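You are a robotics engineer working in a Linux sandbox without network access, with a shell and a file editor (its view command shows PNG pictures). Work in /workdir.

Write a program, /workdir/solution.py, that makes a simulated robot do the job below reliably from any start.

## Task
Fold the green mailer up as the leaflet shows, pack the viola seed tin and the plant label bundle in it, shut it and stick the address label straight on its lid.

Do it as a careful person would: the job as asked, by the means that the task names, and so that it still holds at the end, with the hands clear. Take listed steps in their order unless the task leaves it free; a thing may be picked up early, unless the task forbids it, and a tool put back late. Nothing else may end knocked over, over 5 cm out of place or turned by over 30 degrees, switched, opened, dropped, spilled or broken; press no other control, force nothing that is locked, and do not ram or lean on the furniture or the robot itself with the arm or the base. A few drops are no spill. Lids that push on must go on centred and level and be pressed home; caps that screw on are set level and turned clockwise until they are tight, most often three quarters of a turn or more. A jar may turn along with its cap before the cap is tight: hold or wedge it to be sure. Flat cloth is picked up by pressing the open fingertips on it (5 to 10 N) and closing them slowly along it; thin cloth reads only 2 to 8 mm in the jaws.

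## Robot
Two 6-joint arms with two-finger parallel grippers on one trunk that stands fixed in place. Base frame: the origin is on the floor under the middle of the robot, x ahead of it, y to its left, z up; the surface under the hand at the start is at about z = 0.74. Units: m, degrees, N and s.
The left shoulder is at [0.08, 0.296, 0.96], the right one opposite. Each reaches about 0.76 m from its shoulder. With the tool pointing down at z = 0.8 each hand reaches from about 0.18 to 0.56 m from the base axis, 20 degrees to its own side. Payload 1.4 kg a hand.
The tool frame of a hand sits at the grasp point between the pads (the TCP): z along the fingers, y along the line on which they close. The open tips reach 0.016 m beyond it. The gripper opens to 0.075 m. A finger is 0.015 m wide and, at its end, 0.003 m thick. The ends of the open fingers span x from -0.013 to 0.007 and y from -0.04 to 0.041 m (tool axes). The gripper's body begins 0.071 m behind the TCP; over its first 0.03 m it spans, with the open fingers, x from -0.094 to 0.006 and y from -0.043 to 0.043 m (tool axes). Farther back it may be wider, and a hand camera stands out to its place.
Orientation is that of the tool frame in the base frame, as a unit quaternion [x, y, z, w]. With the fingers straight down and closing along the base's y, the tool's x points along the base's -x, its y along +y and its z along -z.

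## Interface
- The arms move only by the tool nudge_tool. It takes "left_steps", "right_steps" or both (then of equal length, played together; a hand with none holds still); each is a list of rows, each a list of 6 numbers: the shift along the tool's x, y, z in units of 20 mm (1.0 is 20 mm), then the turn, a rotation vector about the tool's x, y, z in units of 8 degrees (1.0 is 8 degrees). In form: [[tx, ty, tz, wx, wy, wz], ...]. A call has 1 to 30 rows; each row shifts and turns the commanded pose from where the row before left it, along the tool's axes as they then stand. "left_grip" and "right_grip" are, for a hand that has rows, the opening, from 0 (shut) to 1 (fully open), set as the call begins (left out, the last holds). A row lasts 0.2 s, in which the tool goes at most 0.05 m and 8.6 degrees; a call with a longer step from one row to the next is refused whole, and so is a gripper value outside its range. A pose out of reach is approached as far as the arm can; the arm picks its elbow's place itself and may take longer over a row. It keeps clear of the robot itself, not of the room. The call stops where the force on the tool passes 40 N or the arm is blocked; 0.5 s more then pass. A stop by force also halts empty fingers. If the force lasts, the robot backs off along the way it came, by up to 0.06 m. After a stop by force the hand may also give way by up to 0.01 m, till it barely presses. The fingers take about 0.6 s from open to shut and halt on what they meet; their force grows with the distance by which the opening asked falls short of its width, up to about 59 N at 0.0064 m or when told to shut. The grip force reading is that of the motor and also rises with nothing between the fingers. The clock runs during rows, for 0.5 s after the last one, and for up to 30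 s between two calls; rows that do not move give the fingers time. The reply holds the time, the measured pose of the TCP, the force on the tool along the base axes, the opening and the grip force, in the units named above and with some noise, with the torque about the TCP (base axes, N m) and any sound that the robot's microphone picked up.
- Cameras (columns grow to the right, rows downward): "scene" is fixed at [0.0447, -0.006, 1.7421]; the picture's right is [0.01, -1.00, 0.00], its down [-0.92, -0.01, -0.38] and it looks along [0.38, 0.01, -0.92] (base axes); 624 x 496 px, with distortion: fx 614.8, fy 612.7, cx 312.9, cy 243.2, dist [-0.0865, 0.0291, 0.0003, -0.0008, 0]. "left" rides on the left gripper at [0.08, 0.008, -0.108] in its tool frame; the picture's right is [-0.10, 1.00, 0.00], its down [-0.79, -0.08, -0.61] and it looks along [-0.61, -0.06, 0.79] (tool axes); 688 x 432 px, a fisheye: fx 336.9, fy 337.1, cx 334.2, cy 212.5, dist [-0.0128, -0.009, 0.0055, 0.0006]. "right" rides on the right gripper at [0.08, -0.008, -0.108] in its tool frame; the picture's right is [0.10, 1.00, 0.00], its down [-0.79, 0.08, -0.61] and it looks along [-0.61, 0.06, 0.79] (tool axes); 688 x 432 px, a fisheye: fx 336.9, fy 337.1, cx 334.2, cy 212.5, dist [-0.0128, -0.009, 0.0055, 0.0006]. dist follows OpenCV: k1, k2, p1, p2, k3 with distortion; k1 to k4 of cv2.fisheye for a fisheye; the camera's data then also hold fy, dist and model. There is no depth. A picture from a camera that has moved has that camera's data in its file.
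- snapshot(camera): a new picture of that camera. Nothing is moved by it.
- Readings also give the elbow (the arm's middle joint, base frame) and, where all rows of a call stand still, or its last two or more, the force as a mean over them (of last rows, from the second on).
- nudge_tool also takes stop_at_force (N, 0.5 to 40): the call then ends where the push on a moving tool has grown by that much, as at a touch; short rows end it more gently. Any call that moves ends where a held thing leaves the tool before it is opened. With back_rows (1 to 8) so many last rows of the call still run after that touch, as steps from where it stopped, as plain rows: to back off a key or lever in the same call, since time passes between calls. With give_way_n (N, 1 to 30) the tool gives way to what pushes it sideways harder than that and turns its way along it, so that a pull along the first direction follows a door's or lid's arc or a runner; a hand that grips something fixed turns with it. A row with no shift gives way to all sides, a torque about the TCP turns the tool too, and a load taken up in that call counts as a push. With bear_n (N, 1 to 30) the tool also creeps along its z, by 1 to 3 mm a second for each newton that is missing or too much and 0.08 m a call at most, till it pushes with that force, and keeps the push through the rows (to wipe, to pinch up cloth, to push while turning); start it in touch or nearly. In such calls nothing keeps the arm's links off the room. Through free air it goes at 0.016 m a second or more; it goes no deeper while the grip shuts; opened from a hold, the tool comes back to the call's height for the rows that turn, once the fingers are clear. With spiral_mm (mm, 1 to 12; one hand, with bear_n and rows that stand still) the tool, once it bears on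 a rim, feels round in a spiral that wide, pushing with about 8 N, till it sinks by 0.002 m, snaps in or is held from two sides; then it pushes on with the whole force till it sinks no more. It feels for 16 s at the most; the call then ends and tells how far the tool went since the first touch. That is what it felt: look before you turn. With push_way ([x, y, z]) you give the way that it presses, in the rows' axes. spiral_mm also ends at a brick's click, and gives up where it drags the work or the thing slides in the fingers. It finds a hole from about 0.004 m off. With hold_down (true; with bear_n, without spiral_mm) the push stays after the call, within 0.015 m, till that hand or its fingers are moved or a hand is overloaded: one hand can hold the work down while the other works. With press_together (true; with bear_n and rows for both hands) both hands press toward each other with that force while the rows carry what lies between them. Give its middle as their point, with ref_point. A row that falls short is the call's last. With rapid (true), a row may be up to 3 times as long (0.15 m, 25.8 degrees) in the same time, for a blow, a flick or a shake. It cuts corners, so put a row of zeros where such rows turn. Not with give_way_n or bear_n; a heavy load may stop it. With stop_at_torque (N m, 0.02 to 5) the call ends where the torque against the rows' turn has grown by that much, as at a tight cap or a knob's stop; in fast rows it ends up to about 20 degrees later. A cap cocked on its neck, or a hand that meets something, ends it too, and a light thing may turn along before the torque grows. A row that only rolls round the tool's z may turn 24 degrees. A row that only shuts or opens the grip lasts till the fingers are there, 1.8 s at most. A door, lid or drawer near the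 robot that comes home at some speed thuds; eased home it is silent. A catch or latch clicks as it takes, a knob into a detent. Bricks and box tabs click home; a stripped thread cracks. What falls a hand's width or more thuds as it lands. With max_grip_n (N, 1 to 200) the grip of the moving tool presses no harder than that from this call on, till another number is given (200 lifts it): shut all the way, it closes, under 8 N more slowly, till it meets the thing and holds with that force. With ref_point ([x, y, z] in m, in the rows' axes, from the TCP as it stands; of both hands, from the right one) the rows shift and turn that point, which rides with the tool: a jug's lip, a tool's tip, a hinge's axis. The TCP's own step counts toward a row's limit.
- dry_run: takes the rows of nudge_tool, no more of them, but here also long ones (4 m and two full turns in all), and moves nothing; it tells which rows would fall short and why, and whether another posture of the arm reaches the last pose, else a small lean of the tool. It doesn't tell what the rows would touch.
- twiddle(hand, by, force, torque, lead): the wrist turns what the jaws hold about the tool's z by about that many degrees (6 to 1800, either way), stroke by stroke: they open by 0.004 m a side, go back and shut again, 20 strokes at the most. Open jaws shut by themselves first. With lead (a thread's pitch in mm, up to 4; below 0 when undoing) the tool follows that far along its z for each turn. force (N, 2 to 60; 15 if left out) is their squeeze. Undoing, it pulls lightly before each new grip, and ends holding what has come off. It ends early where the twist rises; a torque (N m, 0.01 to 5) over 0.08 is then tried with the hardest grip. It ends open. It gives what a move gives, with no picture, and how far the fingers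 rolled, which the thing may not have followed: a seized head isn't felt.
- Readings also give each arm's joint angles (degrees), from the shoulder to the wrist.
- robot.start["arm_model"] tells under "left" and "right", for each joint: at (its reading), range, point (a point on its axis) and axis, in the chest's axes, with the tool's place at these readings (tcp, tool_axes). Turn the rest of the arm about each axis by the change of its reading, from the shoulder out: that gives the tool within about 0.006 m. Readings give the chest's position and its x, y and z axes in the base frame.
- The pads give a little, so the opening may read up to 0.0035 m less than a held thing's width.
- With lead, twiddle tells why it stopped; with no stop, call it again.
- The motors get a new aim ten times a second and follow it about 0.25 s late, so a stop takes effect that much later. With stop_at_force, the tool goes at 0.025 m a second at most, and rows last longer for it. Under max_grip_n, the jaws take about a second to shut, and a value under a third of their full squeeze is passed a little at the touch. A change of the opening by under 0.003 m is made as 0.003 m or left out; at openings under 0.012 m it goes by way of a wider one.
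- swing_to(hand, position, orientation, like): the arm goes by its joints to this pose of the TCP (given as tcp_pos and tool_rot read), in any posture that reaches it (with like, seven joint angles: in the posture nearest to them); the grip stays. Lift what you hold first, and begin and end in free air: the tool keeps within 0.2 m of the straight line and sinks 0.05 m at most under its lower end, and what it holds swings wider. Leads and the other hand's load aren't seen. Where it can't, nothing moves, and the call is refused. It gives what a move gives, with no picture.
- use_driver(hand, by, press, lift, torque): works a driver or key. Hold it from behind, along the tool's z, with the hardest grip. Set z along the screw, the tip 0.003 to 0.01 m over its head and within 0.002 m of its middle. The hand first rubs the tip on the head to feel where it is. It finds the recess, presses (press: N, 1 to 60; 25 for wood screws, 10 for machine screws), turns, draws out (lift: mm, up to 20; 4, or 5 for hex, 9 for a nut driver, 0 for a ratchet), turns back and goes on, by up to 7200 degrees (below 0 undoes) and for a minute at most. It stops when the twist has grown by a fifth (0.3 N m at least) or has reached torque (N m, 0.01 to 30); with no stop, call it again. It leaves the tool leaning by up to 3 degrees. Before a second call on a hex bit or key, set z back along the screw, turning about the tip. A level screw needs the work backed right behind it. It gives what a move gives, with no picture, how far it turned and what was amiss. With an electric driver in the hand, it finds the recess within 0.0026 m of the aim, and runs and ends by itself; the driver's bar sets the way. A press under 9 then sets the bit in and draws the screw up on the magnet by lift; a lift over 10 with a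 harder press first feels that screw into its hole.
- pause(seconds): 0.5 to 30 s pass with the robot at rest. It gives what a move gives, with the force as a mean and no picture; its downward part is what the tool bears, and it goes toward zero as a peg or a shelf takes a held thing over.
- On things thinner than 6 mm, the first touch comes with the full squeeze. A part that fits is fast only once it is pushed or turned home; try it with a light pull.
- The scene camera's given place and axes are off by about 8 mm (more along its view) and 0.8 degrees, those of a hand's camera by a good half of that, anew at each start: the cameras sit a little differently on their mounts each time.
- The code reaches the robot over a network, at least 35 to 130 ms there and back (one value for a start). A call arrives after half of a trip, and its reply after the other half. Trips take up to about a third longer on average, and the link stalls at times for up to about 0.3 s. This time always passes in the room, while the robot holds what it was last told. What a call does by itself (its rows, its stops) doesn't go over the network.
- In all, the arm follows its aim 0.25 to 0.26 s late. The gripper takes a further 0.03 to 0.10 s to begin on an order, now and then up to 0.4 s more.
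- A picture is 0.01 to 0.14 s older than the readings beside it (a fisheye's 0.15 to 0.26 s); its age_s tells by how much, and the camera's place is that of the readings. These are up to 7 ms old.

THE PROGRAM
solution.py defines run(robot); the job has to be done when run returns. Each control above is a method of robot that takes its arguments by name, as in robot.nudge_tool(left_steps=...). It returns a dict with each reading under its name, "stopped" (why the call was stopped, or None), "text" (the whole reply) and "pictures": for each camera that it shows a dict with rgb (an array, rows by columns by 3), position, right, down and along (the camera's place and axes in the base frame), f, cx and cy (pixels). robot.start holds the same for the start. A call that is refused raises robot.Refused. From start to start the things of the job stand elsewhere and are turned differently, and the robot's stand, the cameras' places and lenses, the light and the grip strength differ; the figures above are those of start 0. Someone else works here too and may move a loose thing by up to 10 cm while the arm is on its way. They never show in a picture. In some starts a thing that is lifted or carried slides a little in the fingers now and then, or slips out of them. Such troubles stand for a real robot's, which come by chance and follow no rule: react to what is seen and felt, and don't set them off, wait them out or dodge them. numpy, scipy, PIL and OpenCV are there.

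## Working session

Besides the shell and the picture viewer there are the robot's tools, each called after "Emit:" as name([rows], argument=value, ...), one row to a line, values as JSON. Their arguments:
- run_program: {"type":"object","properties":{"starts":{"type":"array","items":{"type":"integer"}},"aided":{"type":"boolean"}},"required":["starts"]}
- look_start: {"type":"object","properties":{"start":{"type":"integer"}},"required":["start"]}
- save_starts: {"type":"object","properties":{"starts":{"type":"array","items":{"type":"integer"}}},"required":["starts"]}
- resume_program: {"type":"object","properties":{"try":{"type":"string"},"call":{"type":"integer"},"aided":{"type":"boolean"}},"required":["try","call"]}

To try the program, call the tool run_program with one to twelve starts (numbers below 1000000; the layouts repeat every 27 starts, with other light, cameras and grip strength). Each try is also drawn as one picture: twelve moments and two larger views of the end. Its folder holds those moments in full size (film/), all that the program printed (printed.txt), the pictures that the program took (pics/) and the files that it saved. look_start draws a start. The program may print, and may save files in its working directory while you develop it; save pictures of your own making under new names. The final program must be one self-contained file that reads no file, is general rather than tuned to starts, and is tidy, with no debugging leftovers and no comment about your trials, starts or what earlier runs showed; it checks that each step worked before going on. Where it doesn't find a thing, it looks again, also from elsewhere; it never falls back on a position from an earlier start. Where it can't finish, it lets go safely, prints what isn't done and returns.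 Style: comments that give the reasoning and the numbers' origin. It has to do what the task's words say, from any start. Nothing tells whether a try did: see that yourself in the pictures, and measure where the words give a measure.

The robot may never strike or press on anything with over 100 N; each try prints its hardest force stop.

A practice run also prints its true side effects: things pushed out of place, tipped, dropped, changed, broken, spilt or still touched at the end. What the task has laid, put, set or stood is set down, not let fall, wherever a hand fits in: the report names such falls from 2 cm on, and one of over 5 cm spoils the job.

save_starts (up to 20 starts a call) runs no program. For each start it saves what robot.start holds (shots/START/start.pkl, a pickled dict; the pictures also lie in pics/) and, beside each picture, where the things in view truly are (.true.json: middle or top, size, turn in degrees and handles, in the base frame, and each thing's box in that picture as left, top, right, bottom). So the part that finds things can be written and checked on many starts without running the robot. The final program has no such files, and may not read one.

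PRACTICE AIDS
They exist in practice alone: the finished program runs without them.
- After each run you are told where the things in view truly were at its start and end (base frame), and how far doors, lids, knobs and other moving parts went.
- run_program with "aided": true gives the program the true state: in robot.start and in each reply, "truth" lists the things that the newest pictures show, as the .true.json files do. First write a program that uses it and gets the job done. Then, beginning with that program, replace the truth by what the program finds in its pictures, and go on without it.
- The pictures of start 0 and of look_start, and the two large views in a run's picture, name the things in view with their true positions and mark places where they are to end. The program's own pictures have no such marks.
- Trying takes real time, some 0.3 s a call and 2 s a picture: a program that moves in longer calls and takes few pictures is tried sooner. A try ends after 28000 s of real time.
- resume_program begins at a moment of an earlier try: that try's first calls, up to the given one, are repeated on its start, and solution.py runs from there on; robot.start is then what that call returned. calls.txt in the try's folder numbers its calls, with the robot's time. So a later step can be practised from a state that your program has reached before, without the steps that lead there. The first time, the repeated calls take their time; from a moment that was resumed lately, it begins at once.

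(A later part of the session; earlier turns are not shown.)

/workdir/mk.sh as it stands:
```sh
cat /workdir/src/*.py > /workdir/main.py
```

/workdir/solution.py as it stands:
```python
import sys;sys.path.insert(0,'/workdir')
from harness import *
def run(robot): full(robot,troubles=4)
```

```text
truly, at the start (base frame, m): green mailer middle [0.365, -0.032, 0.741], turned -77.0 degrees; viola seed tin middle [0.429, 0.368, 0.748], turned -160.0 degrees; green mailer inside top [0.369, -0.031, 0.743], turned -77.0 degrees; plant label bundle middle [0.458, 0.235, 0.748], turned 170.0 degrees; address label middle [0.461, -0.363, 0.815], turned -71.0 degrees; green mailer front wall middle [0.284, -0.051, 0.741], turned to 0.0 degrees (shut 90.0, open 0.0); green mailer left wall top middle [0.329, 0.122, 0.741], turned to 0.0 degrees (shut 90.0, open 0.0); green mailer left inner wall middle [0.321, 0.154, 0.741], turned to 0.0 degrees (shut 90.0, open 0.0); green mailer right front ear middle [0.311, -0.161, 0.741], turned to -0.0 degrees (shut 90.0, open 0.0); green mailer left outer wall middle [0.337, 0.089, 0.741], turned to -0.0 degrees (shut 90.0, open 0.0); green mailer left front ear middle [0.259, 0.059, 0.741], turned to -0.0 degrees (shut 90.0, open 0.0); green mailer left back ear middle [0.42, 0.097, 0.741], turned to 0.0 degrees (shut 90.0, open 0.0); green mailer right outer wall middle [0.394, -0.153, 0.741], turned to -0.0 degrees (shut 90.0, open 0.0); green mailer right wall top middle [0.401, -0.186, 0.741], turned to 0.0 degrees (shut 90.0, open 0.0); green mailer right inner wall middle [0.409, -0.218, 0.741], turned to 0.0 degrees (shut 90.0, open 0.0); green mailer back wall middle [0.447, -0.013, 0.741], turned to -0.0 degrees (shut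 90.0, open 0.0)
truly, at the end (base frame, m): address label middle [0.429, -0.033, 0.802], turned -86.0 degrees; green mailer right wall top middle [0.425, -0.104, 0.802], turned to 91.5 degrees (shut 90.0, open 0.0); green mailer left wall top middle [0.424, 0.076, 0.803], turned to 83.1 degrees (shut 90.0, open 0.0); green mailer right outer wall middle [0.425, -0.107, 0.772], turned to 89.6 degrees (shut 90.0, open 0.0); green mailer left outer wall middle [0.424, 0.08, 0.772], turned to 89.6 degrees (shut 90.0, open 0.0); green mailer right inner wall middle [0.425, -0.1, 0.772], turned to 87.8 degrees (shut 90.0, open 0.0); green mailer right lid wing middle [0.426, -0.095, 0.778], turned to 90.9 degrees (shut 90.0, open 0.0); green mailer left inner wall middle [0.424, 0.073, 0.773], turned to 96.2 degrees (shut 90.0, open 0.0); green mailer left lid wing middle [0.425, 0.069, 0.778], turned to 89.1 degrees (shut 90.0, open 0.0); label feeder middle [0.499, -0.349, 0.777], turned -71.0 degrees; green mailer lid middle [0.425, -0.014, 0.8], turned to 91.4 degrees (shut 90.0, open 0.0); green mailer front wall middle [0.371, -0.014, 0.772], turned to 89.3 degrees (shut 90.0, open 0.0); green mailer tuck flap middle [0.374, -0.014, 0.771], turned to 88.1 degrees (shut 90.0, open 0.0); green mailer back wall middle [0.477, -0.014, 0.772], turned to 91.1 degrees (shut 90.0, open 0.0); cover card middle [0.408, 0.535, 0.751], turned -89.0 degrees; batten rest middle [0.456, 0.535, 0.744], turned -90.0 degrees
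truly, parts that move: green mailer front wall turns from 90 (shut) to 0 (open) degrees: 0 at the start, 0 to 147 on the way, 89.3 at the end; green mailer left wall top turns from 90 (shut) to 0 (open) degrees: 0 at the start, -0.4 to 90.7 on the way, 83.1 at the end; green mailer left inner wall turns from 90 (shut) to 0 (open) degrees: 0 at the start, -0.1 to 110.9 on the way, 96.2 at the end; green mailer right front ear turns from 90 (shut) to 0 (open) degrees: -0 at the start, -27.9 to 157.6 on the way, 89.5 at the end; green mailer left outer wall turns from 90 (shut) to 0 (open) degrees: -0 at the start, -6.2 to 90.4 on the way, 89.6 at the end; green mailer left front ear turns from 90 (shut) to 0 (open) degrees: -0 at the start, -33.1 to 167 on the way, 89.5 at the end; green mailer left back ear turns from 90 (shut) to 0 (open) degrees: 0 at the start, -25.8 to 166.8 on the way, 89.5 at the end; green mailer right outer wall turns from 90 (shut) to 0 (open) degrees: -0 at the start, -1.3 to 90.5 on the way, 89.6 at the end
The mailer is folded, packed, shut and labelled.

start 327: the program ran to its end; ended at 1342 s after 712 calls; force stops 0; side effects: none; picture: runs/121_start327/film.png
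truly, at the start (base frame, m): green mailer middle [0.267, 0.081, 0.741], turned -82.0 degrees; viola seed tin middle [0.291, 0.385, 0.748], turned -10.0 degrees; green mailer inside top [0.271, 0.081, 0.743], turned -82.0 degrees; plant label bundle middle [0.489, 0.293, 0.748], turned 153.0 degrees; address label middle [0.411, -0.241, 0.815], turned -102.0 degrees; green mailer right outer wall middle [0.285, -0.042, 0.741], turned to -0.0 degrees (shut 90.0, open 0.0); green mailer right wall top middle [0.29, -0.075, 0.741], turned to 0.0 degrees (shut 90.0, open 0.0); green mailer right front ear middle [0.201, -0.043, 0.741], turned to -0.0 degrees (shut 90.0, open 0.0); green mailer right back ear middle [0.365, -0.02, 0.741], turned to 0.0 degrees (shut 90.0, open 0.0); green mailer right inner wall middle [0.294, -0.108, 0.741], turned to 0.0 degrees (shut 90.0, open 0.0); green mailer front wall middle [0.184, 0.069, 0.741], turned to 0.0 degrees (shut 90.0, open 0.0); green mailer back wall middle [0.351, 0.093, 0.741], turned to -0.0 degrees (shut 90.0, open 0.0); green mailer left wall top middle [0.245, 0.237, 0.741], turned to 0.0 degrees (shut 90.0, open 0.0); green mailer left back ear middle [0.333, 0.205, 0.741], turned to 0.0 degrees (shut 90.0, open 0.0); green mailer left inner wall middle [0.24, 0.27, 0.741], turned to 0.0 degrees (shut 90.0, open 0.0); green mailer left outer wall middle [0.25, 0.204, 0.741], turned to -0.0 degrees (shut 90.0, open 0.0)
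truly, at the end (base frame, m): address label middle [0.416, -0.017, 0.802], turned -91.0 degrees; label feeder middle [0.451, -0.249, 0.777], turned -102.0 degrees; green mailer right wall top middle [0.409, -0.082, 0.802], turned to 91.9 degrees (shut 90.0, open 0.0); green mailer left wall top middle [0.415, 0.098, 0.803], turned to 82.6 degrees (shut 90.0, open 0.0); green mailer right outer wall middle [0.409, -0.086, 0.772], turned to 89.6 degrees (shut 90.0, open 0.0); green mailer left outer wall middle [0.415, 0.101, 0.772], turned to 89.6 degrees (shut 90.0, open 0.0); green mailer right inner wall middle [0.409, -0.078, 0.772], turned to 87.4 degrees (shut 90.0, open 0.0); green mailer right lid wing middle [0.411, -0.074, 0.778], turned to 91.3 degrees (shut 90.0, open 0.0); green mailer left inner wall middle [0.414, 0.094, 0.773], turned to 96.6 degrees (shut 90.0, open 0.0); green mailer left lid wing middle [0.415, 0.09, 0.778], turned to 89.0 degrees (shut 90.0, open 0.0); green mailer lid middle [0.412, 0.008, 0.8], turned to 91.5 degrees (shut 90.0, open 0.0); green mailer front wall middle [0.358, 0.009, 0.772], turned to 89.3 degrees (shut 90.0, open 0.0); green mailer back wall middle [0.465, 0.006, 0.772], turned to 91.1 degrees (shut 90.0, open 0.0); leaflet middle [0.702, 0.04, 0.873], turned -95.0 degrees; blue blotter middle [0.393, 0.635, 0.751], turned -89.0 degrees; batten rest middle [0.356, 0.635, 0.744], turned -90.0 degrees
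truly, parts that move: green mailer right outer wall turns from 90 (shut) to 0 (open) degrees: -0 at the start, -14.4 to 90.5 on the way, 89.6 at the end; green mailer right wall top turns from 90 (shut) to 0 (open) degrees: 0 at the start, -0.3 to 95 on the way, 91.9 at the end; green mailer right front ear turns from 90 (shut) to 0 (open) degrees: -0 at the start, -29.4 to 158.8 on the way, 89.5 at the end; green mailer right back ear turns from 90 (shut) to 0 (open) degrees: 0 at the start, -27.8 to 166.8 on the way, 89.5 at the end; green mailer right inner wall turns from 90 (shut) to 0 (open) degrees: 0 at the start, -0.2 to 112.9 on the way, 87.4 at the end; green mailer front wall turns from 90 (shut) to 0 (open) degrees: 0 at the start, 0 to 147 on the way, 89.3 at the end; green mailer back wall turns from 90 (shut) to 0 (open) degrees: -0 at the start, -0.1 to 93.6 on the way, 91.1 at the end; green mailer left wall top turns from 90 (shut) to 0 (open) degrees: 0 at the start, 0 to 99.3 on the way, 82.6 at the end
541 While trying to fold the tuck flap: the left jaws shut on 6.7 mm.
The mailer is folded, packed, shut and labelled.
```

```bash
cd /workdir && ls && wc -l src/*.py && cat final.py && cat lg.sh
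```

```text
__pycache__
bl.py
bl2.py
box.py
br.sh
cal1.py
cal2.py
cal3.py
carve.pkl
carve.py
carve2.py
cl.py
cmd.py
cmd_.py
d1.py
d2.py
dev.py
e1.py
ed.py
exp
final.py
fit0.py
fm.py
fr.py
fr2.py
fs.sh
g1.py
g10.py
g11.py
g12.py
g13.py
g14.py
g15.py
g16.py
g17.py
g18.py
g19.py
g2.py
g20.py
g21.py
g22.py
g23.py
g24.py
g25.py
g26.py
g27.py
g28.py
g29.py
g3.py
g4.py
g5.py
g6.py
g7.py
g8.py
g9.py
geo.py
geo2.py
hand.py
harness.py
ko.py
ko2.py
last.sh
lg.sh
lib0.py
lib1.py
m1.py
m2.py
m3.py
m4.py
m5.py
main.py
mk.sh
mont.py
old
pc.py
pics
pipe.py
pk.py
pl.py
pl2.py
pl3.py
pv.py
reh.py
rs.sh
runs
shots
show.py
sl.py
solution.py
src
start0
sv.py
sv1.py
sv2.py
sv3.py
sv4.py
sv5.py
t1.py
t2.py
t3.py
t4.py
t5.py
t6.py
tc.py
tk.py
tk1.py
tp.py
ts.py
tv.py
tv2.py
v
vu.py
w1.py
w2.py
w3.py
w4.py
   190 src/1_base.py
   215 src/2_vision.py
   222 src/3_arm.py
   293 src/4_rig.py
    91 src/5_watch.py
   163 src/6_survey.py
   491 src/7_fold.py
   246 src/8_pack.py
   137 src/9_label.py
   258 src/A_job.py
  2306 total
"main.py without the development hooks -> solution.py"
import re,os,sys
os.system('sh /workdir/mk.sh')
s=open('/workdir/main.py').read()
s=re.sub(r'^ *self\.(mark|planned)\(.*\n','',s,flags=re.M)
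for old,new in(("    def mark(self, tag):\n        pass\n\n",""),("    def planned(self, *_):\n        pass\n\n",""),("    def report(self, text):\n        print(text)\n\n",""),
  ("        self.lacks = np.maximum(lacks, 0)\n        return (self.lacks ** 2).sum(0)\n","        return (np.maximum(lacks, 0) ** 2).sum(0)\n")):
    assert s.count(old)==1,old;s=s.replace(old,new)
s=s.replace('self.report(','print(')
compile(s,'solution.py','exec')
open('/workdir/solution.py','w').write(s)
import ast,collections
names=collections.Counter(re.findall(r'[A-Za-z_]\w*',s))
t=ast.parse(s)
defs=[n.name for n in ast.walk(t) if isinstance(n,(ast.FunctionDef,ast.ClassDef))]+[x.id for n in t.body if isinstance(n,ast.Assign) for x in ast.walk(n.targets[0]) if isinstance(x,ast.Name)]+[a.asname or a.name for n in t.body if isinstance(n,(ast.Import,ast.ImportFrom)) for a in n.names]
print(len(s.split('\n')),'lines; unused:',[d for d in defs if names[d]<2],'long:',[i+1 for i,l in enumerate(s.split('\n')) if len(l)>135])
# lg.sh run [from-step]: the log without the noise
cat /workdir/runs/$1*/log.txt | awk -v s="== s${2:-0} " 'BEGIN{p=(s=="== s0 ")} index($0,s)==1{p=1} p' | sed -E 's/ +/ /g; s/\. / /g; s/\.\]/]/g; s/\[ /[/g' | cut -c1-${3:-170}
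```

```bash
cd /workdir && cat src/8_pack.py
```

```text
# ---------------------------------------------------------------------------- packing and shutting

# The fingers thicken to 15 mm at the rim's height and the upright lid leaves the wrist little
# room. So the tin goes to the back with the hand leaning away from the lid, and the bundle before it.
BERTHS = {TIN: (vec(15, -10, 0), 14), BUNDLE: (vec(-25, -5, 0), -3)}
GRIP_HEIGHT = 7  # of the fingertips above the thing's underside
IN_THE_JAWS = 0.45  # with the fingers beside it, a thing only correlates by about 0.65
LANE = 265  # the v at which a hand, turned any way, passes the lid's wing
SHUT = 83  # the pictures put a shut lid at 85 to 89 degrees, and one that has sprung up under 80

Grip = namedtuple('Grip', 'thing frame point turn pitch')


def on_lid(lid, turn, force=0, off=0):
    return To(spot('lid', TUCK_U - 29, 10, -off, back=90, lid=lid), turn, -force * Z)


class Packer(Folder):
    """From the finished tray to the shut box."""

    def __init__(self, robot):
        super().__init__(robot)
        self.grip = None

    def grip_for(self, thing, frame):
        """The most nearly upright grip across a thing that is in reach and clear of the mailer."""
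        arm, card = self.left, self.mailer.dots()
        options = []
        for pitch, roll, flip in grid((0, 10, 20, 35), (0, -12, 12, -24, 24), (0, 180)):
            turn = about(Z, flip) @ about(X, roll) @ leaning(pitch, 0)
            q = arm.joints_at(To(GRIP_HEIGHT * Z, turn), frame)
            centres, radii = arm.balls(q)
            room = (np.minimum(norm(centres[:, None] - card).min(1), self.room.clearance(centres)) - radii).min()
            room = min(room, arm.chest_room(chest_guards(*arm.told_pose(q))))
            spare = min(leeway(q).min(), leeway(arm.joints_at(To(-85 * turn[:, 2], turn), frame)).min() + 8)
            cost = pitch + 1.2 * abs(roll) + 5 * max(0, 14 - spare) + 3 * max(0, 15 - room) - spare / 10
            options.append((cost, Grip(thing, frame, GRIP_HEIGHT * Z, turn, pitch)))
        return min(options, key=lambda option: option[0])[1]

    def by_the_lane(self, end, turn, height):
        """A way for the left hand round the lid's wing; it turns while it is well clear."""
        start = self.at(self.left)
        if norm((end - start)[:2]) < 40 and norm(rotvec_of(self.mailer.frame[1] @ turn @ self.left.aim[1].T)) < 0.5:
            return []
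        return [To(vec(start[0], max(start[1], LANE), height)), To(vec(end[0], max(end[1], LANE), height), turn)]

    def carrier(self):
        """The hand that has a thing in it. The pads give a little, so the opening reads up to 3.5 mm short."""
        if self.grip and (self.grip.thing is LABEL or abs(self.left.gap + 1 - self.grip.thing.width) < 4):
            return self.hand_for(self.grip.thing)
        return None

    def put_back(self):
        """Set down what is in the hand where it was taken from."""
        arm, grip = self.carrier(), self.grip
        self.go(arm, To(grip.point + 100 * Z, grip.turn), To(grip.point + 15 * Z), To(grip.point, rows=4), frame=grip.frame)
        self.go(arm, To(rows=3), To(grip.point - 70 * grip.turn[:, 2]), frame=grip.frame, gap=min(OPEN, arm.gap + 20))
        self.grip = None

    def pick(self, thing):
        arm, gap, grips = self.left, min(OPEN, thing.width + 22), []

        def approach(frame):
            grips.append(self.grip_for(thing, frame))
            origin, axes = self.mailer.frame
            turn = axes.T @ frame[1] @ grips[-1].turn
            above = (frame[0] - origin) @ axes + GRIP_HEIGHT * Z - 90 * turn[:, 2]
            self.go(arm, *self.by_the_lane(above, turn, 105), To(above, turn), gap=gap, stride=35, still=1)

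        frame = self.hover(thing, approach)
        grip = grips[-1]._replace(frame=frame)
        # With a sideways lean, one open finger hangs lower than the other.
        low = max(GRIP_HEIGHT, 2 + gap / 2 * abs(grip.turn[2, 1]))
        self.go(arm, To(low * Z - 25 * grip.turn[:, 2], grip.turn), To(low * Z, rows=4), frame=frame, still=1)
        self.go(arm, To(GRIP_HEIGHT * Z, rows=3), frame=frame, gap=0, squeeze=25, still=4)
        seen = locate(thing, self.picture(arm.name), frame, 60)
        self.mark(f'gripped score {seen.score:.2f} {seen.shift} {seen.yaw:.0f}')
        self.check(seen.score > IN_THE_JAWS and abs(seen.shift[0]) < 12, f'the {thing.name} is not in the middle of the jaws')
        self.grip = grip
        self.check(self.carrier(), f'the jaws missed the {thing.name}')

    def stow(self, thing, pitch):
        """It is carried just high enough to pass over what lies about, and lifted beside the tray."""
        arm, (berth, lean) = self.left, BERTHS[thing]
        turn = about(Y, -lean) @ leaning(0, -pitch, -90)
        # The lower edge of the tilted thing meets the floor first.
        seat = berth + (THICKNESS + GRIP_HEIGHT + thing.width / 2 * abs(np.sin(np.radians(lean)))) * Z
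        above, beside = seat + 72 * about(Y, -lean) @ Z, vec(-10, 195, 44)
        start = self.at(arm)
        if start[1] > 110 or start[0] > 60:
            self.go(arm, To(vec(*start[:2], max(start[2], 44))), *self.by_the_lane(beside, turn, 44), To(beside, turn), stride=25)
            self.check(self.carrier(), f'the {thing.name} slipped from the jaws')
            self.go(arm, To(beside + 41 * Z))
        self.go(arm, To(above, turn), stride=25, still=1)
        seen = self.sight_at(thing, [self.picture(arm.name)], above - GRIP_HEIGHT * Z, 40, about(Y, -lean))
        self.mark(f'above score {seen.score:.2f} {seen.shift} {seen.yaw:.0f}')
        slid = seen.shift[1] * Y * (seen.score > IN_THE_JAWS)
        self.go(arm, To(above - slid), To(0.2 * above + 0.8 * seat - slid), To(seat - slid - 1 * Z, rows=4), stride=10, still=1)
        self.mark('seated')
        self.check(self.carrier(), f'the {thing.name} slipped from the jaws')
        self.go(arm, gap=thing.width + 5.5, still=3)
        if thing is TIN:  # a little higher the rear finger is above it, and the front one can push it home
            self.go(arm, To(seat - slid + 6 * Z, rows=2), still=1)
            self.go(arm, To(vec(-4, berth[1], 13), rows=4), tip=finger(-21), gap=42, still=1)
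            self.mark('pushed')
            self.go(arm, To(vec(-10, berth[1], 16), rows=3), tip=finger(-21), gap=thing.width + 5.5 if self.carrier() else None)
        self.grip = None
        self.go(arm, To(above + 15 * Z), stride=12, still=1)

    def in_tray(self, thing, pictures):
        seen = self.sight_at(thing, pictures, THICKNESS * Z, 45)
        self.mark(f'score {seen.score:.2f} {seen.shift}')
        return seen.score

    def pack(self, thing):
        """One that has slipped from the jaws may have landed in the tray."""
        arm = self.left
        if self.carrier() or self.in_tray(thing, self.pictures) < thing.sure:
            if not self.carrier():
                self.place_for(Packer.stow, {(thing, 10): 0}, reaching_in=True)
                self.pick(thing)
            self.stow(thing, self.grip.pitch)
            from_above = self.picture(arm.name)
            self.go(arm, To(vec(-20, 150, 110)))
            self.ready(arm)
            self.look()
            self.check(self.in_tray(thing, [from_above]) > 0.5, f'the {thing.name} does not show in the tray')
        self.loose.remove(thing)
        del self.room.places[thing]

    def fold_tuck(self, arm, farthest=145):
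        """Pinched from the side and rolled over its crease; a push would only shut the lid."""
        self.hold_side(self.other(arm))
        now, approach = self.angles(arm), unit(vec(0.02, 1, 0.25))

        def on_tuck(angle, away=0):
            angles = dict(back=now['back'], lid=now['lid'], tuck=angle)
            point, turn = jaws_on('tuck', TUCK_U + 33, 55, approach, -1, **angles)
            # Beyond a right angle, a push on the flap no longer bends the lid.
            return To(point + away * approach, turn, np.interp(angle, (85, 115), (0, 7)) * facing('tuck', **angles))

        halfway = To(vec(20, 180, 230), pointing(-unit(vec(0, 1, 1.2)), -X))
        # The wrist's roll ends short of an unfolded flap, so the jaws begin 20 degrees on.
        first = max(20, now['tuck'])
        self.go(arm, halfway, on_tuck(now['tuck'], 60)._replace(turn=on_tuck(first).turn), gap=44, stride=30)
        self.go(arm, To(on_tuck(now['tuck']).point), stride=12, still=1)
        self.pinch(arm, 40, on_tuck(first)._replace(rows=4))
        self.expect(arm, lid=4, tuck=70)
        self.go(arm, *[on_tuck(a) for a in np.linspace(first, farthest, 14)[1:]], still=1)
        self.hold_still(arm, 15)
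        self.go(arm, *[on_tuck(a) for a in np.linspace(farthest, 0.58 * farthest, 7)[1:]])
        self.go(arm, To(rows=2), on_tuck(0.58 * farthest, 60), gap=26)
        self.go(arm, halfway._replace(point=vec(0, 200, 190)), READY, stride=30)
        self.leave_side(self.other(arm))
        self.confirm(arm, tuck=52)

    def fold_wing(self, arm, farthest=145):
        """It should come to rest at a right angle: beyond 95 degrees it is in the tuck flap's way."""
        self.hold_side(self.other(arm))
        now = self.angles(arm)

        def behind(angle, share=1.0, off=4):
            # The lid gives some degrees under the push.
            angles = dict(back=now['back'], lid=now['lid'] + 4 * share * np.cos(np.radians(angle)), wing=angle)
            return To(spot('wing', 166, WING_V + 40, -off, **angles), leaning(np.interp(angle, (0, 150), (-5, 38)), -50),
                      4 * share * facing('wing', **angles))

        # The finger is 20 mm wide at its end, and the lid's lean is only known to 5 degrees.
        start, clear = behind(min(0, now['wing']), 0, 26), behind(80, 0, 20).point
        self.go(arm, To(vec(10, 200, 140), start.turn), To(start.point + vec(3, 45, 30)), start, gap=0, still=1)
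        self.expect(arm, wing=92)
        self.go(arm, *[behind(a) for a in np.linspace(8, farthest, 15)], still=1)
        self.mark('wing')
        self.wait(15)
        self.go(arm, *[behind(a, (a - 85) / (farthest - 85)) for a in np.linspace(farthest, 85, 5)], To(clear, push=0), To(clear + vec(-10, 70, 30)),
                READY)
        self.leave_side(self.other(arm))
        self.confirm(arm, wing=80)

    def tuck_in(self, arm):
        """The flap only clears the front wall when bent beyond 106 degrees. One fingertip presses on
        it and so brings the lid down; the other then comes on the lid, and the fork holds the corner bent."""
        now = self.angles(arm)

        def on_tuck(lid, tuck, lean, force=0, off=0, rows=2):
            return To(spot('tuck', TUCK_U + 25, 10, -off, back=now['back'], lid=max(lid, now['lid']), tuck=tuck),
                      leaning(lean, -10, -90), -force * Z, rows)

        def front(gap):
            return vec(3, -gap / 2 - 1, 16)

        def rear(gap):
            return vec(3, gap / 2, 16)

        lid, tuck = now['lid'], now['tuck']
        self.go(arm, To(vec(0, 170, 220), leaning(6, -10, -90)), on_tuck(lid, tuck, 6, 0, 35, None), on_tuck(lid, tuck, 6, 0, 8),
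                tip=front(40), gap=40, stride=30)
        self.go(arm, on_tuck(lid, tuck, 6), on_tuck(lid, max(tuck, 88), 6, 3), on_tuck(lid + 2, 100, 6, 6),
                on_tuck(lid + 7, 108, 6, 8.5), tip=front(40), still=1)
        self.mark('press')
        self.go(arm, *[on_tuck(max(a, lid + 10), *rest) for a, *rest in ((20, 108, 6, 7), (32, 103, 6, 5), (43, 100, 8, 4))],
                tip=front(40), still=1)
        self.mark('43')
        self.go(arm, on_tuck(48, 120, 17, 3.5, rows=3), tip=front(28), gap=28, still=2)
        self.mark('fork')
        self.go(arm, on_tuck(60, 120, 26, 3, rows=3), tip=front(28), still=1)
        self.mark('60')
        for gap in (28, 22, 16):  # a flap that has landed on the wall's top keeps the hand up, and is bent more
            self.go(arm, on_tuck(74, 118, 34, 3, rows=3), tip=front(28), gap=gap, still=1)
            self.mark('in')
            if inside := self.at(arm)[2] < self.aimed_at(arm)[2] + 11:
                break
        self.check(inside, 'the tuck flap did not clear the front wall')
        # Let go now, the lid would spring up again. So the rear finger stays on it while the hand
        # turns upright, which lifts the front finger out. Once that is above the wall the jaws
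        # open wide, or else the corner may stay wedged in them.
        self.go(arm, on_lid(78, leaning(34, -10, -90), 3)._replace(rows=2), on_lid(79, leaning(17, -10, -90), 5),
                tip=rear(34), gap=34, still=1)
        self.mark('half')
        self.go(arm, on_lid(79, leaning(8, -10, -90), 5)._replace(rows=2), on_lid(79, leaning(-4, -10, -90), 5),
                tip=rear(52), gap=52, still=1)
        self.mark('upright')
        self.press_home(arm, leaning(-4, -10, -90), rear(52))

    def press_home(self, arm, turn, tip):
        """The flap's friction on the front wall then keeps the lid shut."""
        self.expect(arm, lid=91, tuck=88)
        self.go(arm, on_lid(90, turn, 5)._replace(rows=5), on_lid(90, turn, 10)._replace(rows=3), tip=tip, still=1)
        self.mark('pressed')
        self.wait(15)
        self.go(arm, on_lid(90, turn), on_lid(90, turn, off=60), READY, tip=tip)
        self.confirm(arm, lid=SHUT)

    def press_lid(self, arm):
        lid, turn = self.angles(arm)['lid'] + self.angles(arm)['back'] - 90, leaning(8, -5)
        self.go(arm, on_lid(lid, turn, off=50), on_lid(lid, turn, off=8), gap=0)
        self.press_home(arm, turn, TIP)

    def shut(self, arm):
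        if self.angles(arm)['lid'] < 64:
            self.tuck_in(arm)
        else:
            self.press_lid(arm)
        self.lock(arm, wing=90, wing_r=90, tuck=88)
```

```bash
cd /workdir && python final.py; cp solution.py old/solution_ctx_latest.py; sh lg.sh 121_start323 11 200 | head -90
```

```text
2261 lines; unused: ['run'] long: [1818]
== s11 fold the left wing call 504 clock 925.9 MB 463
508 pinched riw=87 rwt=93 lwt=75 | d [-3 1] 0 R[-13 86 29][2 -4 -1]g9.0
511 LOOK [404 -1 -1] lwt=82 rwt=82 riw=98 POSE [3.3 2.6 -0.2]
514 wing l=16 riw=87 tf=56 rwt=94 lwt=76 | d [-8 -1] 3 L[54 53 138][28 1 25]g0.0 R[-15 89 25][0 -5 -5]g9.0
522 LOOK [405 2 0] fw=92 bw=92 l=4 tf=71 lwt=82 rwt=82 riw=98 POSE [2.8 2.3 -0.1] ERR tf=71(56)
522 TROUBLE While trying to fold the left wing: the crease wing is at 1 degrees.
540 LOOK [406 2 0] tf=58 rlw=-17 POSE [3.1 3.1 -0.1]
544 pinched liw=102 riw=88 fw=89 rwt=93 lwt=77 | d [-3 0] 0 R[-13 87 30][2 -3 0]g9.0
547 LOOK [407 7 0] fw=92 lwt=82 rwt=82 liw=98 riw=98 POSE [3.8 4.3 0.1]
550 wing liw=101 l=15 riw=87 llw=8 tf=54 fw=90 rwt=93 lwt=78 | d [-8 -3] 3 L[52 60 137][30 8 25]g0.0 R[-17 90 27][-1 -3 -3]g9.0
558 LOOK [403 6 1] fw=92 l=5 llw=5 lwt=82 rwt=82 liw=98 riw=98 POSE [3 2.5 -0 ]
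558 TROUBLE While trying to fold the left wing: the crease wing is at 5 degrees.
576 LOOK [403 6 1] POSE [3.1 3 0.1]
580 pinched liw=101 riw=88 fw=90 rwt=93 lwt=78 | d [-3 1] 0 R[-12 87 33][3 -3 3]g9.0
583 LOOK [404 12 1] fw=92 lwt=82 rwt=82 liw=98 riw=98 POSE [3.9 4.8 0.1]
586 wing l=14 riw=87 llw=10 rwt=93 lwt=79 | d [-8 -4] 2 L[53 59 139][31 7 27]g0.0 R[-15 91 29][1 -4 -1]g9.0
594 LOOK [400 10 2] l=5 lwt=82 rwt=82 riw=98 POSE [2.8 2.6 0 ]
594 TROUBLE While trying to fold the left wing: the crease wing is at 8 degrees.
612 LOOK [401 11 2] POSE [3 3 0.1]
616 pinched riw=88 rwt=93 lwt=79 | d [-3 0] 0 R[-12 87 32][3 -2 2]g9.0
619 LOOK [401 15 2] lwt=82 rwt=82 riw=98 POSE [3.5 4.8 0.2]
622 wing l=-0 riw=88 llw=149 rwt=93 lwt=79 | d [-4 -5] 0 L[31 51 121][9 -1 9]g0.0 R[-16 92 29][0 -2 -1]g9.0
630 LOOK [401 13 2] bw=89 l=6 llw=90 lwt=82 rwt=82 riw=98 POSE [2.8 2.1 0 ]
== s12 fold the right wing call 630 clock 1170.6 MB 463
634 pinched liw=101 rwt=92 lwt=79 | d [-2 -8] 0 L[-12 86 32][3 -3 2]g8.7
637 LOOK [401 7 2] lwt=82 rwt=82 liw=98
640 wing liw=101 l=-1 rlw=146 rwt=92 lwt=79 | d [-3 -2] 0 L[-15 91 28][0 -5 -2]g8.7 R[33 51 122][9 -1 9]g0.0
648 LOOK [402 8 2] l=5 rlw=86 lwt=82 rwt=82 liw=98 POSE [2.5 4.1 -0.1]
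== s13 shut the lid call 648 clock 1213.4 MB 463
 plan [402 8 2] Lj2=9 Lj3=5
 plan -> [380 45 0]
653 pinched liw=102 fw=89 rwt=92 lwt=78 | d [-2 -7] 0 L[-14 88 30][1 -1 0]g8.7
661 LOOK [379 42 0] fw=92 lwt=82 rwt=82 liw=98 POSE [2.4 3.9 0 ]
664 press liw=102 l=17 tf=117 rwt=92 lwt=77 | d [-2 -4] 0 L[19 7 141][-12 3 -15]g39.9
666 43 l=25 riw=88 | d [-1 -4] 0 L[-2 6 127][10 2 3]g40.5
 ! 667 stopped in row 4 (left hand): the held thing left the tool; the commanded pose is now the measured one
669 fork l=34 tf=134 | d [-5 -5] 0 L[-9 5 120][7 1 5]g26.7
671 60 l=53 tf=130 | d [-6 -5] 0 L[-25 6 101][-1 1 3]g26.7
673 in l=75 tf=125 | d [-2 -6] 0 L[-34 6 74][-3 1 -3]g26.7
675 half l=82 rlw=89 tf=96 fw=88 | d [-3 -6] 0 L[-39 6 68][-2 2 -7]g33.9
677 upright l=84 | d [-11 -6] 1 L[-50 7 71][-4 2 -10]g51.9
679 pressed l=91 tf=88 | d [-11 -6] 2 L[-51 5 62][-3 1 -5]g51.9
684 LOOK [371 40 2] fw=92 bw=92 tf=96 lwt=82 rwt=82 liw=98 riw=98 POSE [2.9 4.1 0.1] ERR tf=96(88)
== s14 stick on the label call 684 clock 1274.5 MB 463
685 hold 0 liw=102 riw=88 tf=88 fw=89 rwt=91 lwt=77 | d [-3 -4] 0 L[-5 173 130][-2 0 -2]g51.9
691 pinched | d [-3 -4] 0 L[-5 174 130][-2 0 -3]g51.9 R[-15 282 85][7 -3 8]g0.6
695 score 0.77 [3.5 -4 -0 ] -1.7 | d [-3 -4] 0 L[-5 174 130][-3 1 -3]g51.9 R[-15 17 116][0 -2 1]g0.3
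698 touch | d [-3 -4] 0 L[-5 174 130][-3 1 -3]g51.9 R[-17 14 104][-1 -1 0]g0.3
700 down | d [-4 -4] 0 L[-5 174 130][-3 1 -3]g51.9 R[-30 15 66][1 0 1]g0.3
703 pinned | d [-4 -4] 0 L[6 -15 64][-5 0 3]g0.0 R[-31 15 66][0 0 1]g0.3
706 out | d [-4 -4] 0 L[6 -15 64][-5 0 3]g0.0 R[-63 14 72][0 -1 1]g12.3
720 LOOK [370 39 2] lwt=82 rwt=82 liw=98 riw=98 POSE [2.8 3.2 0.1] ex 0.76
721 score 0.82 [-0.5 -1 0 ] -0.3 liw=102 riw=88 rwt=91 lwt=77 | d [-3 -3] 0 
```

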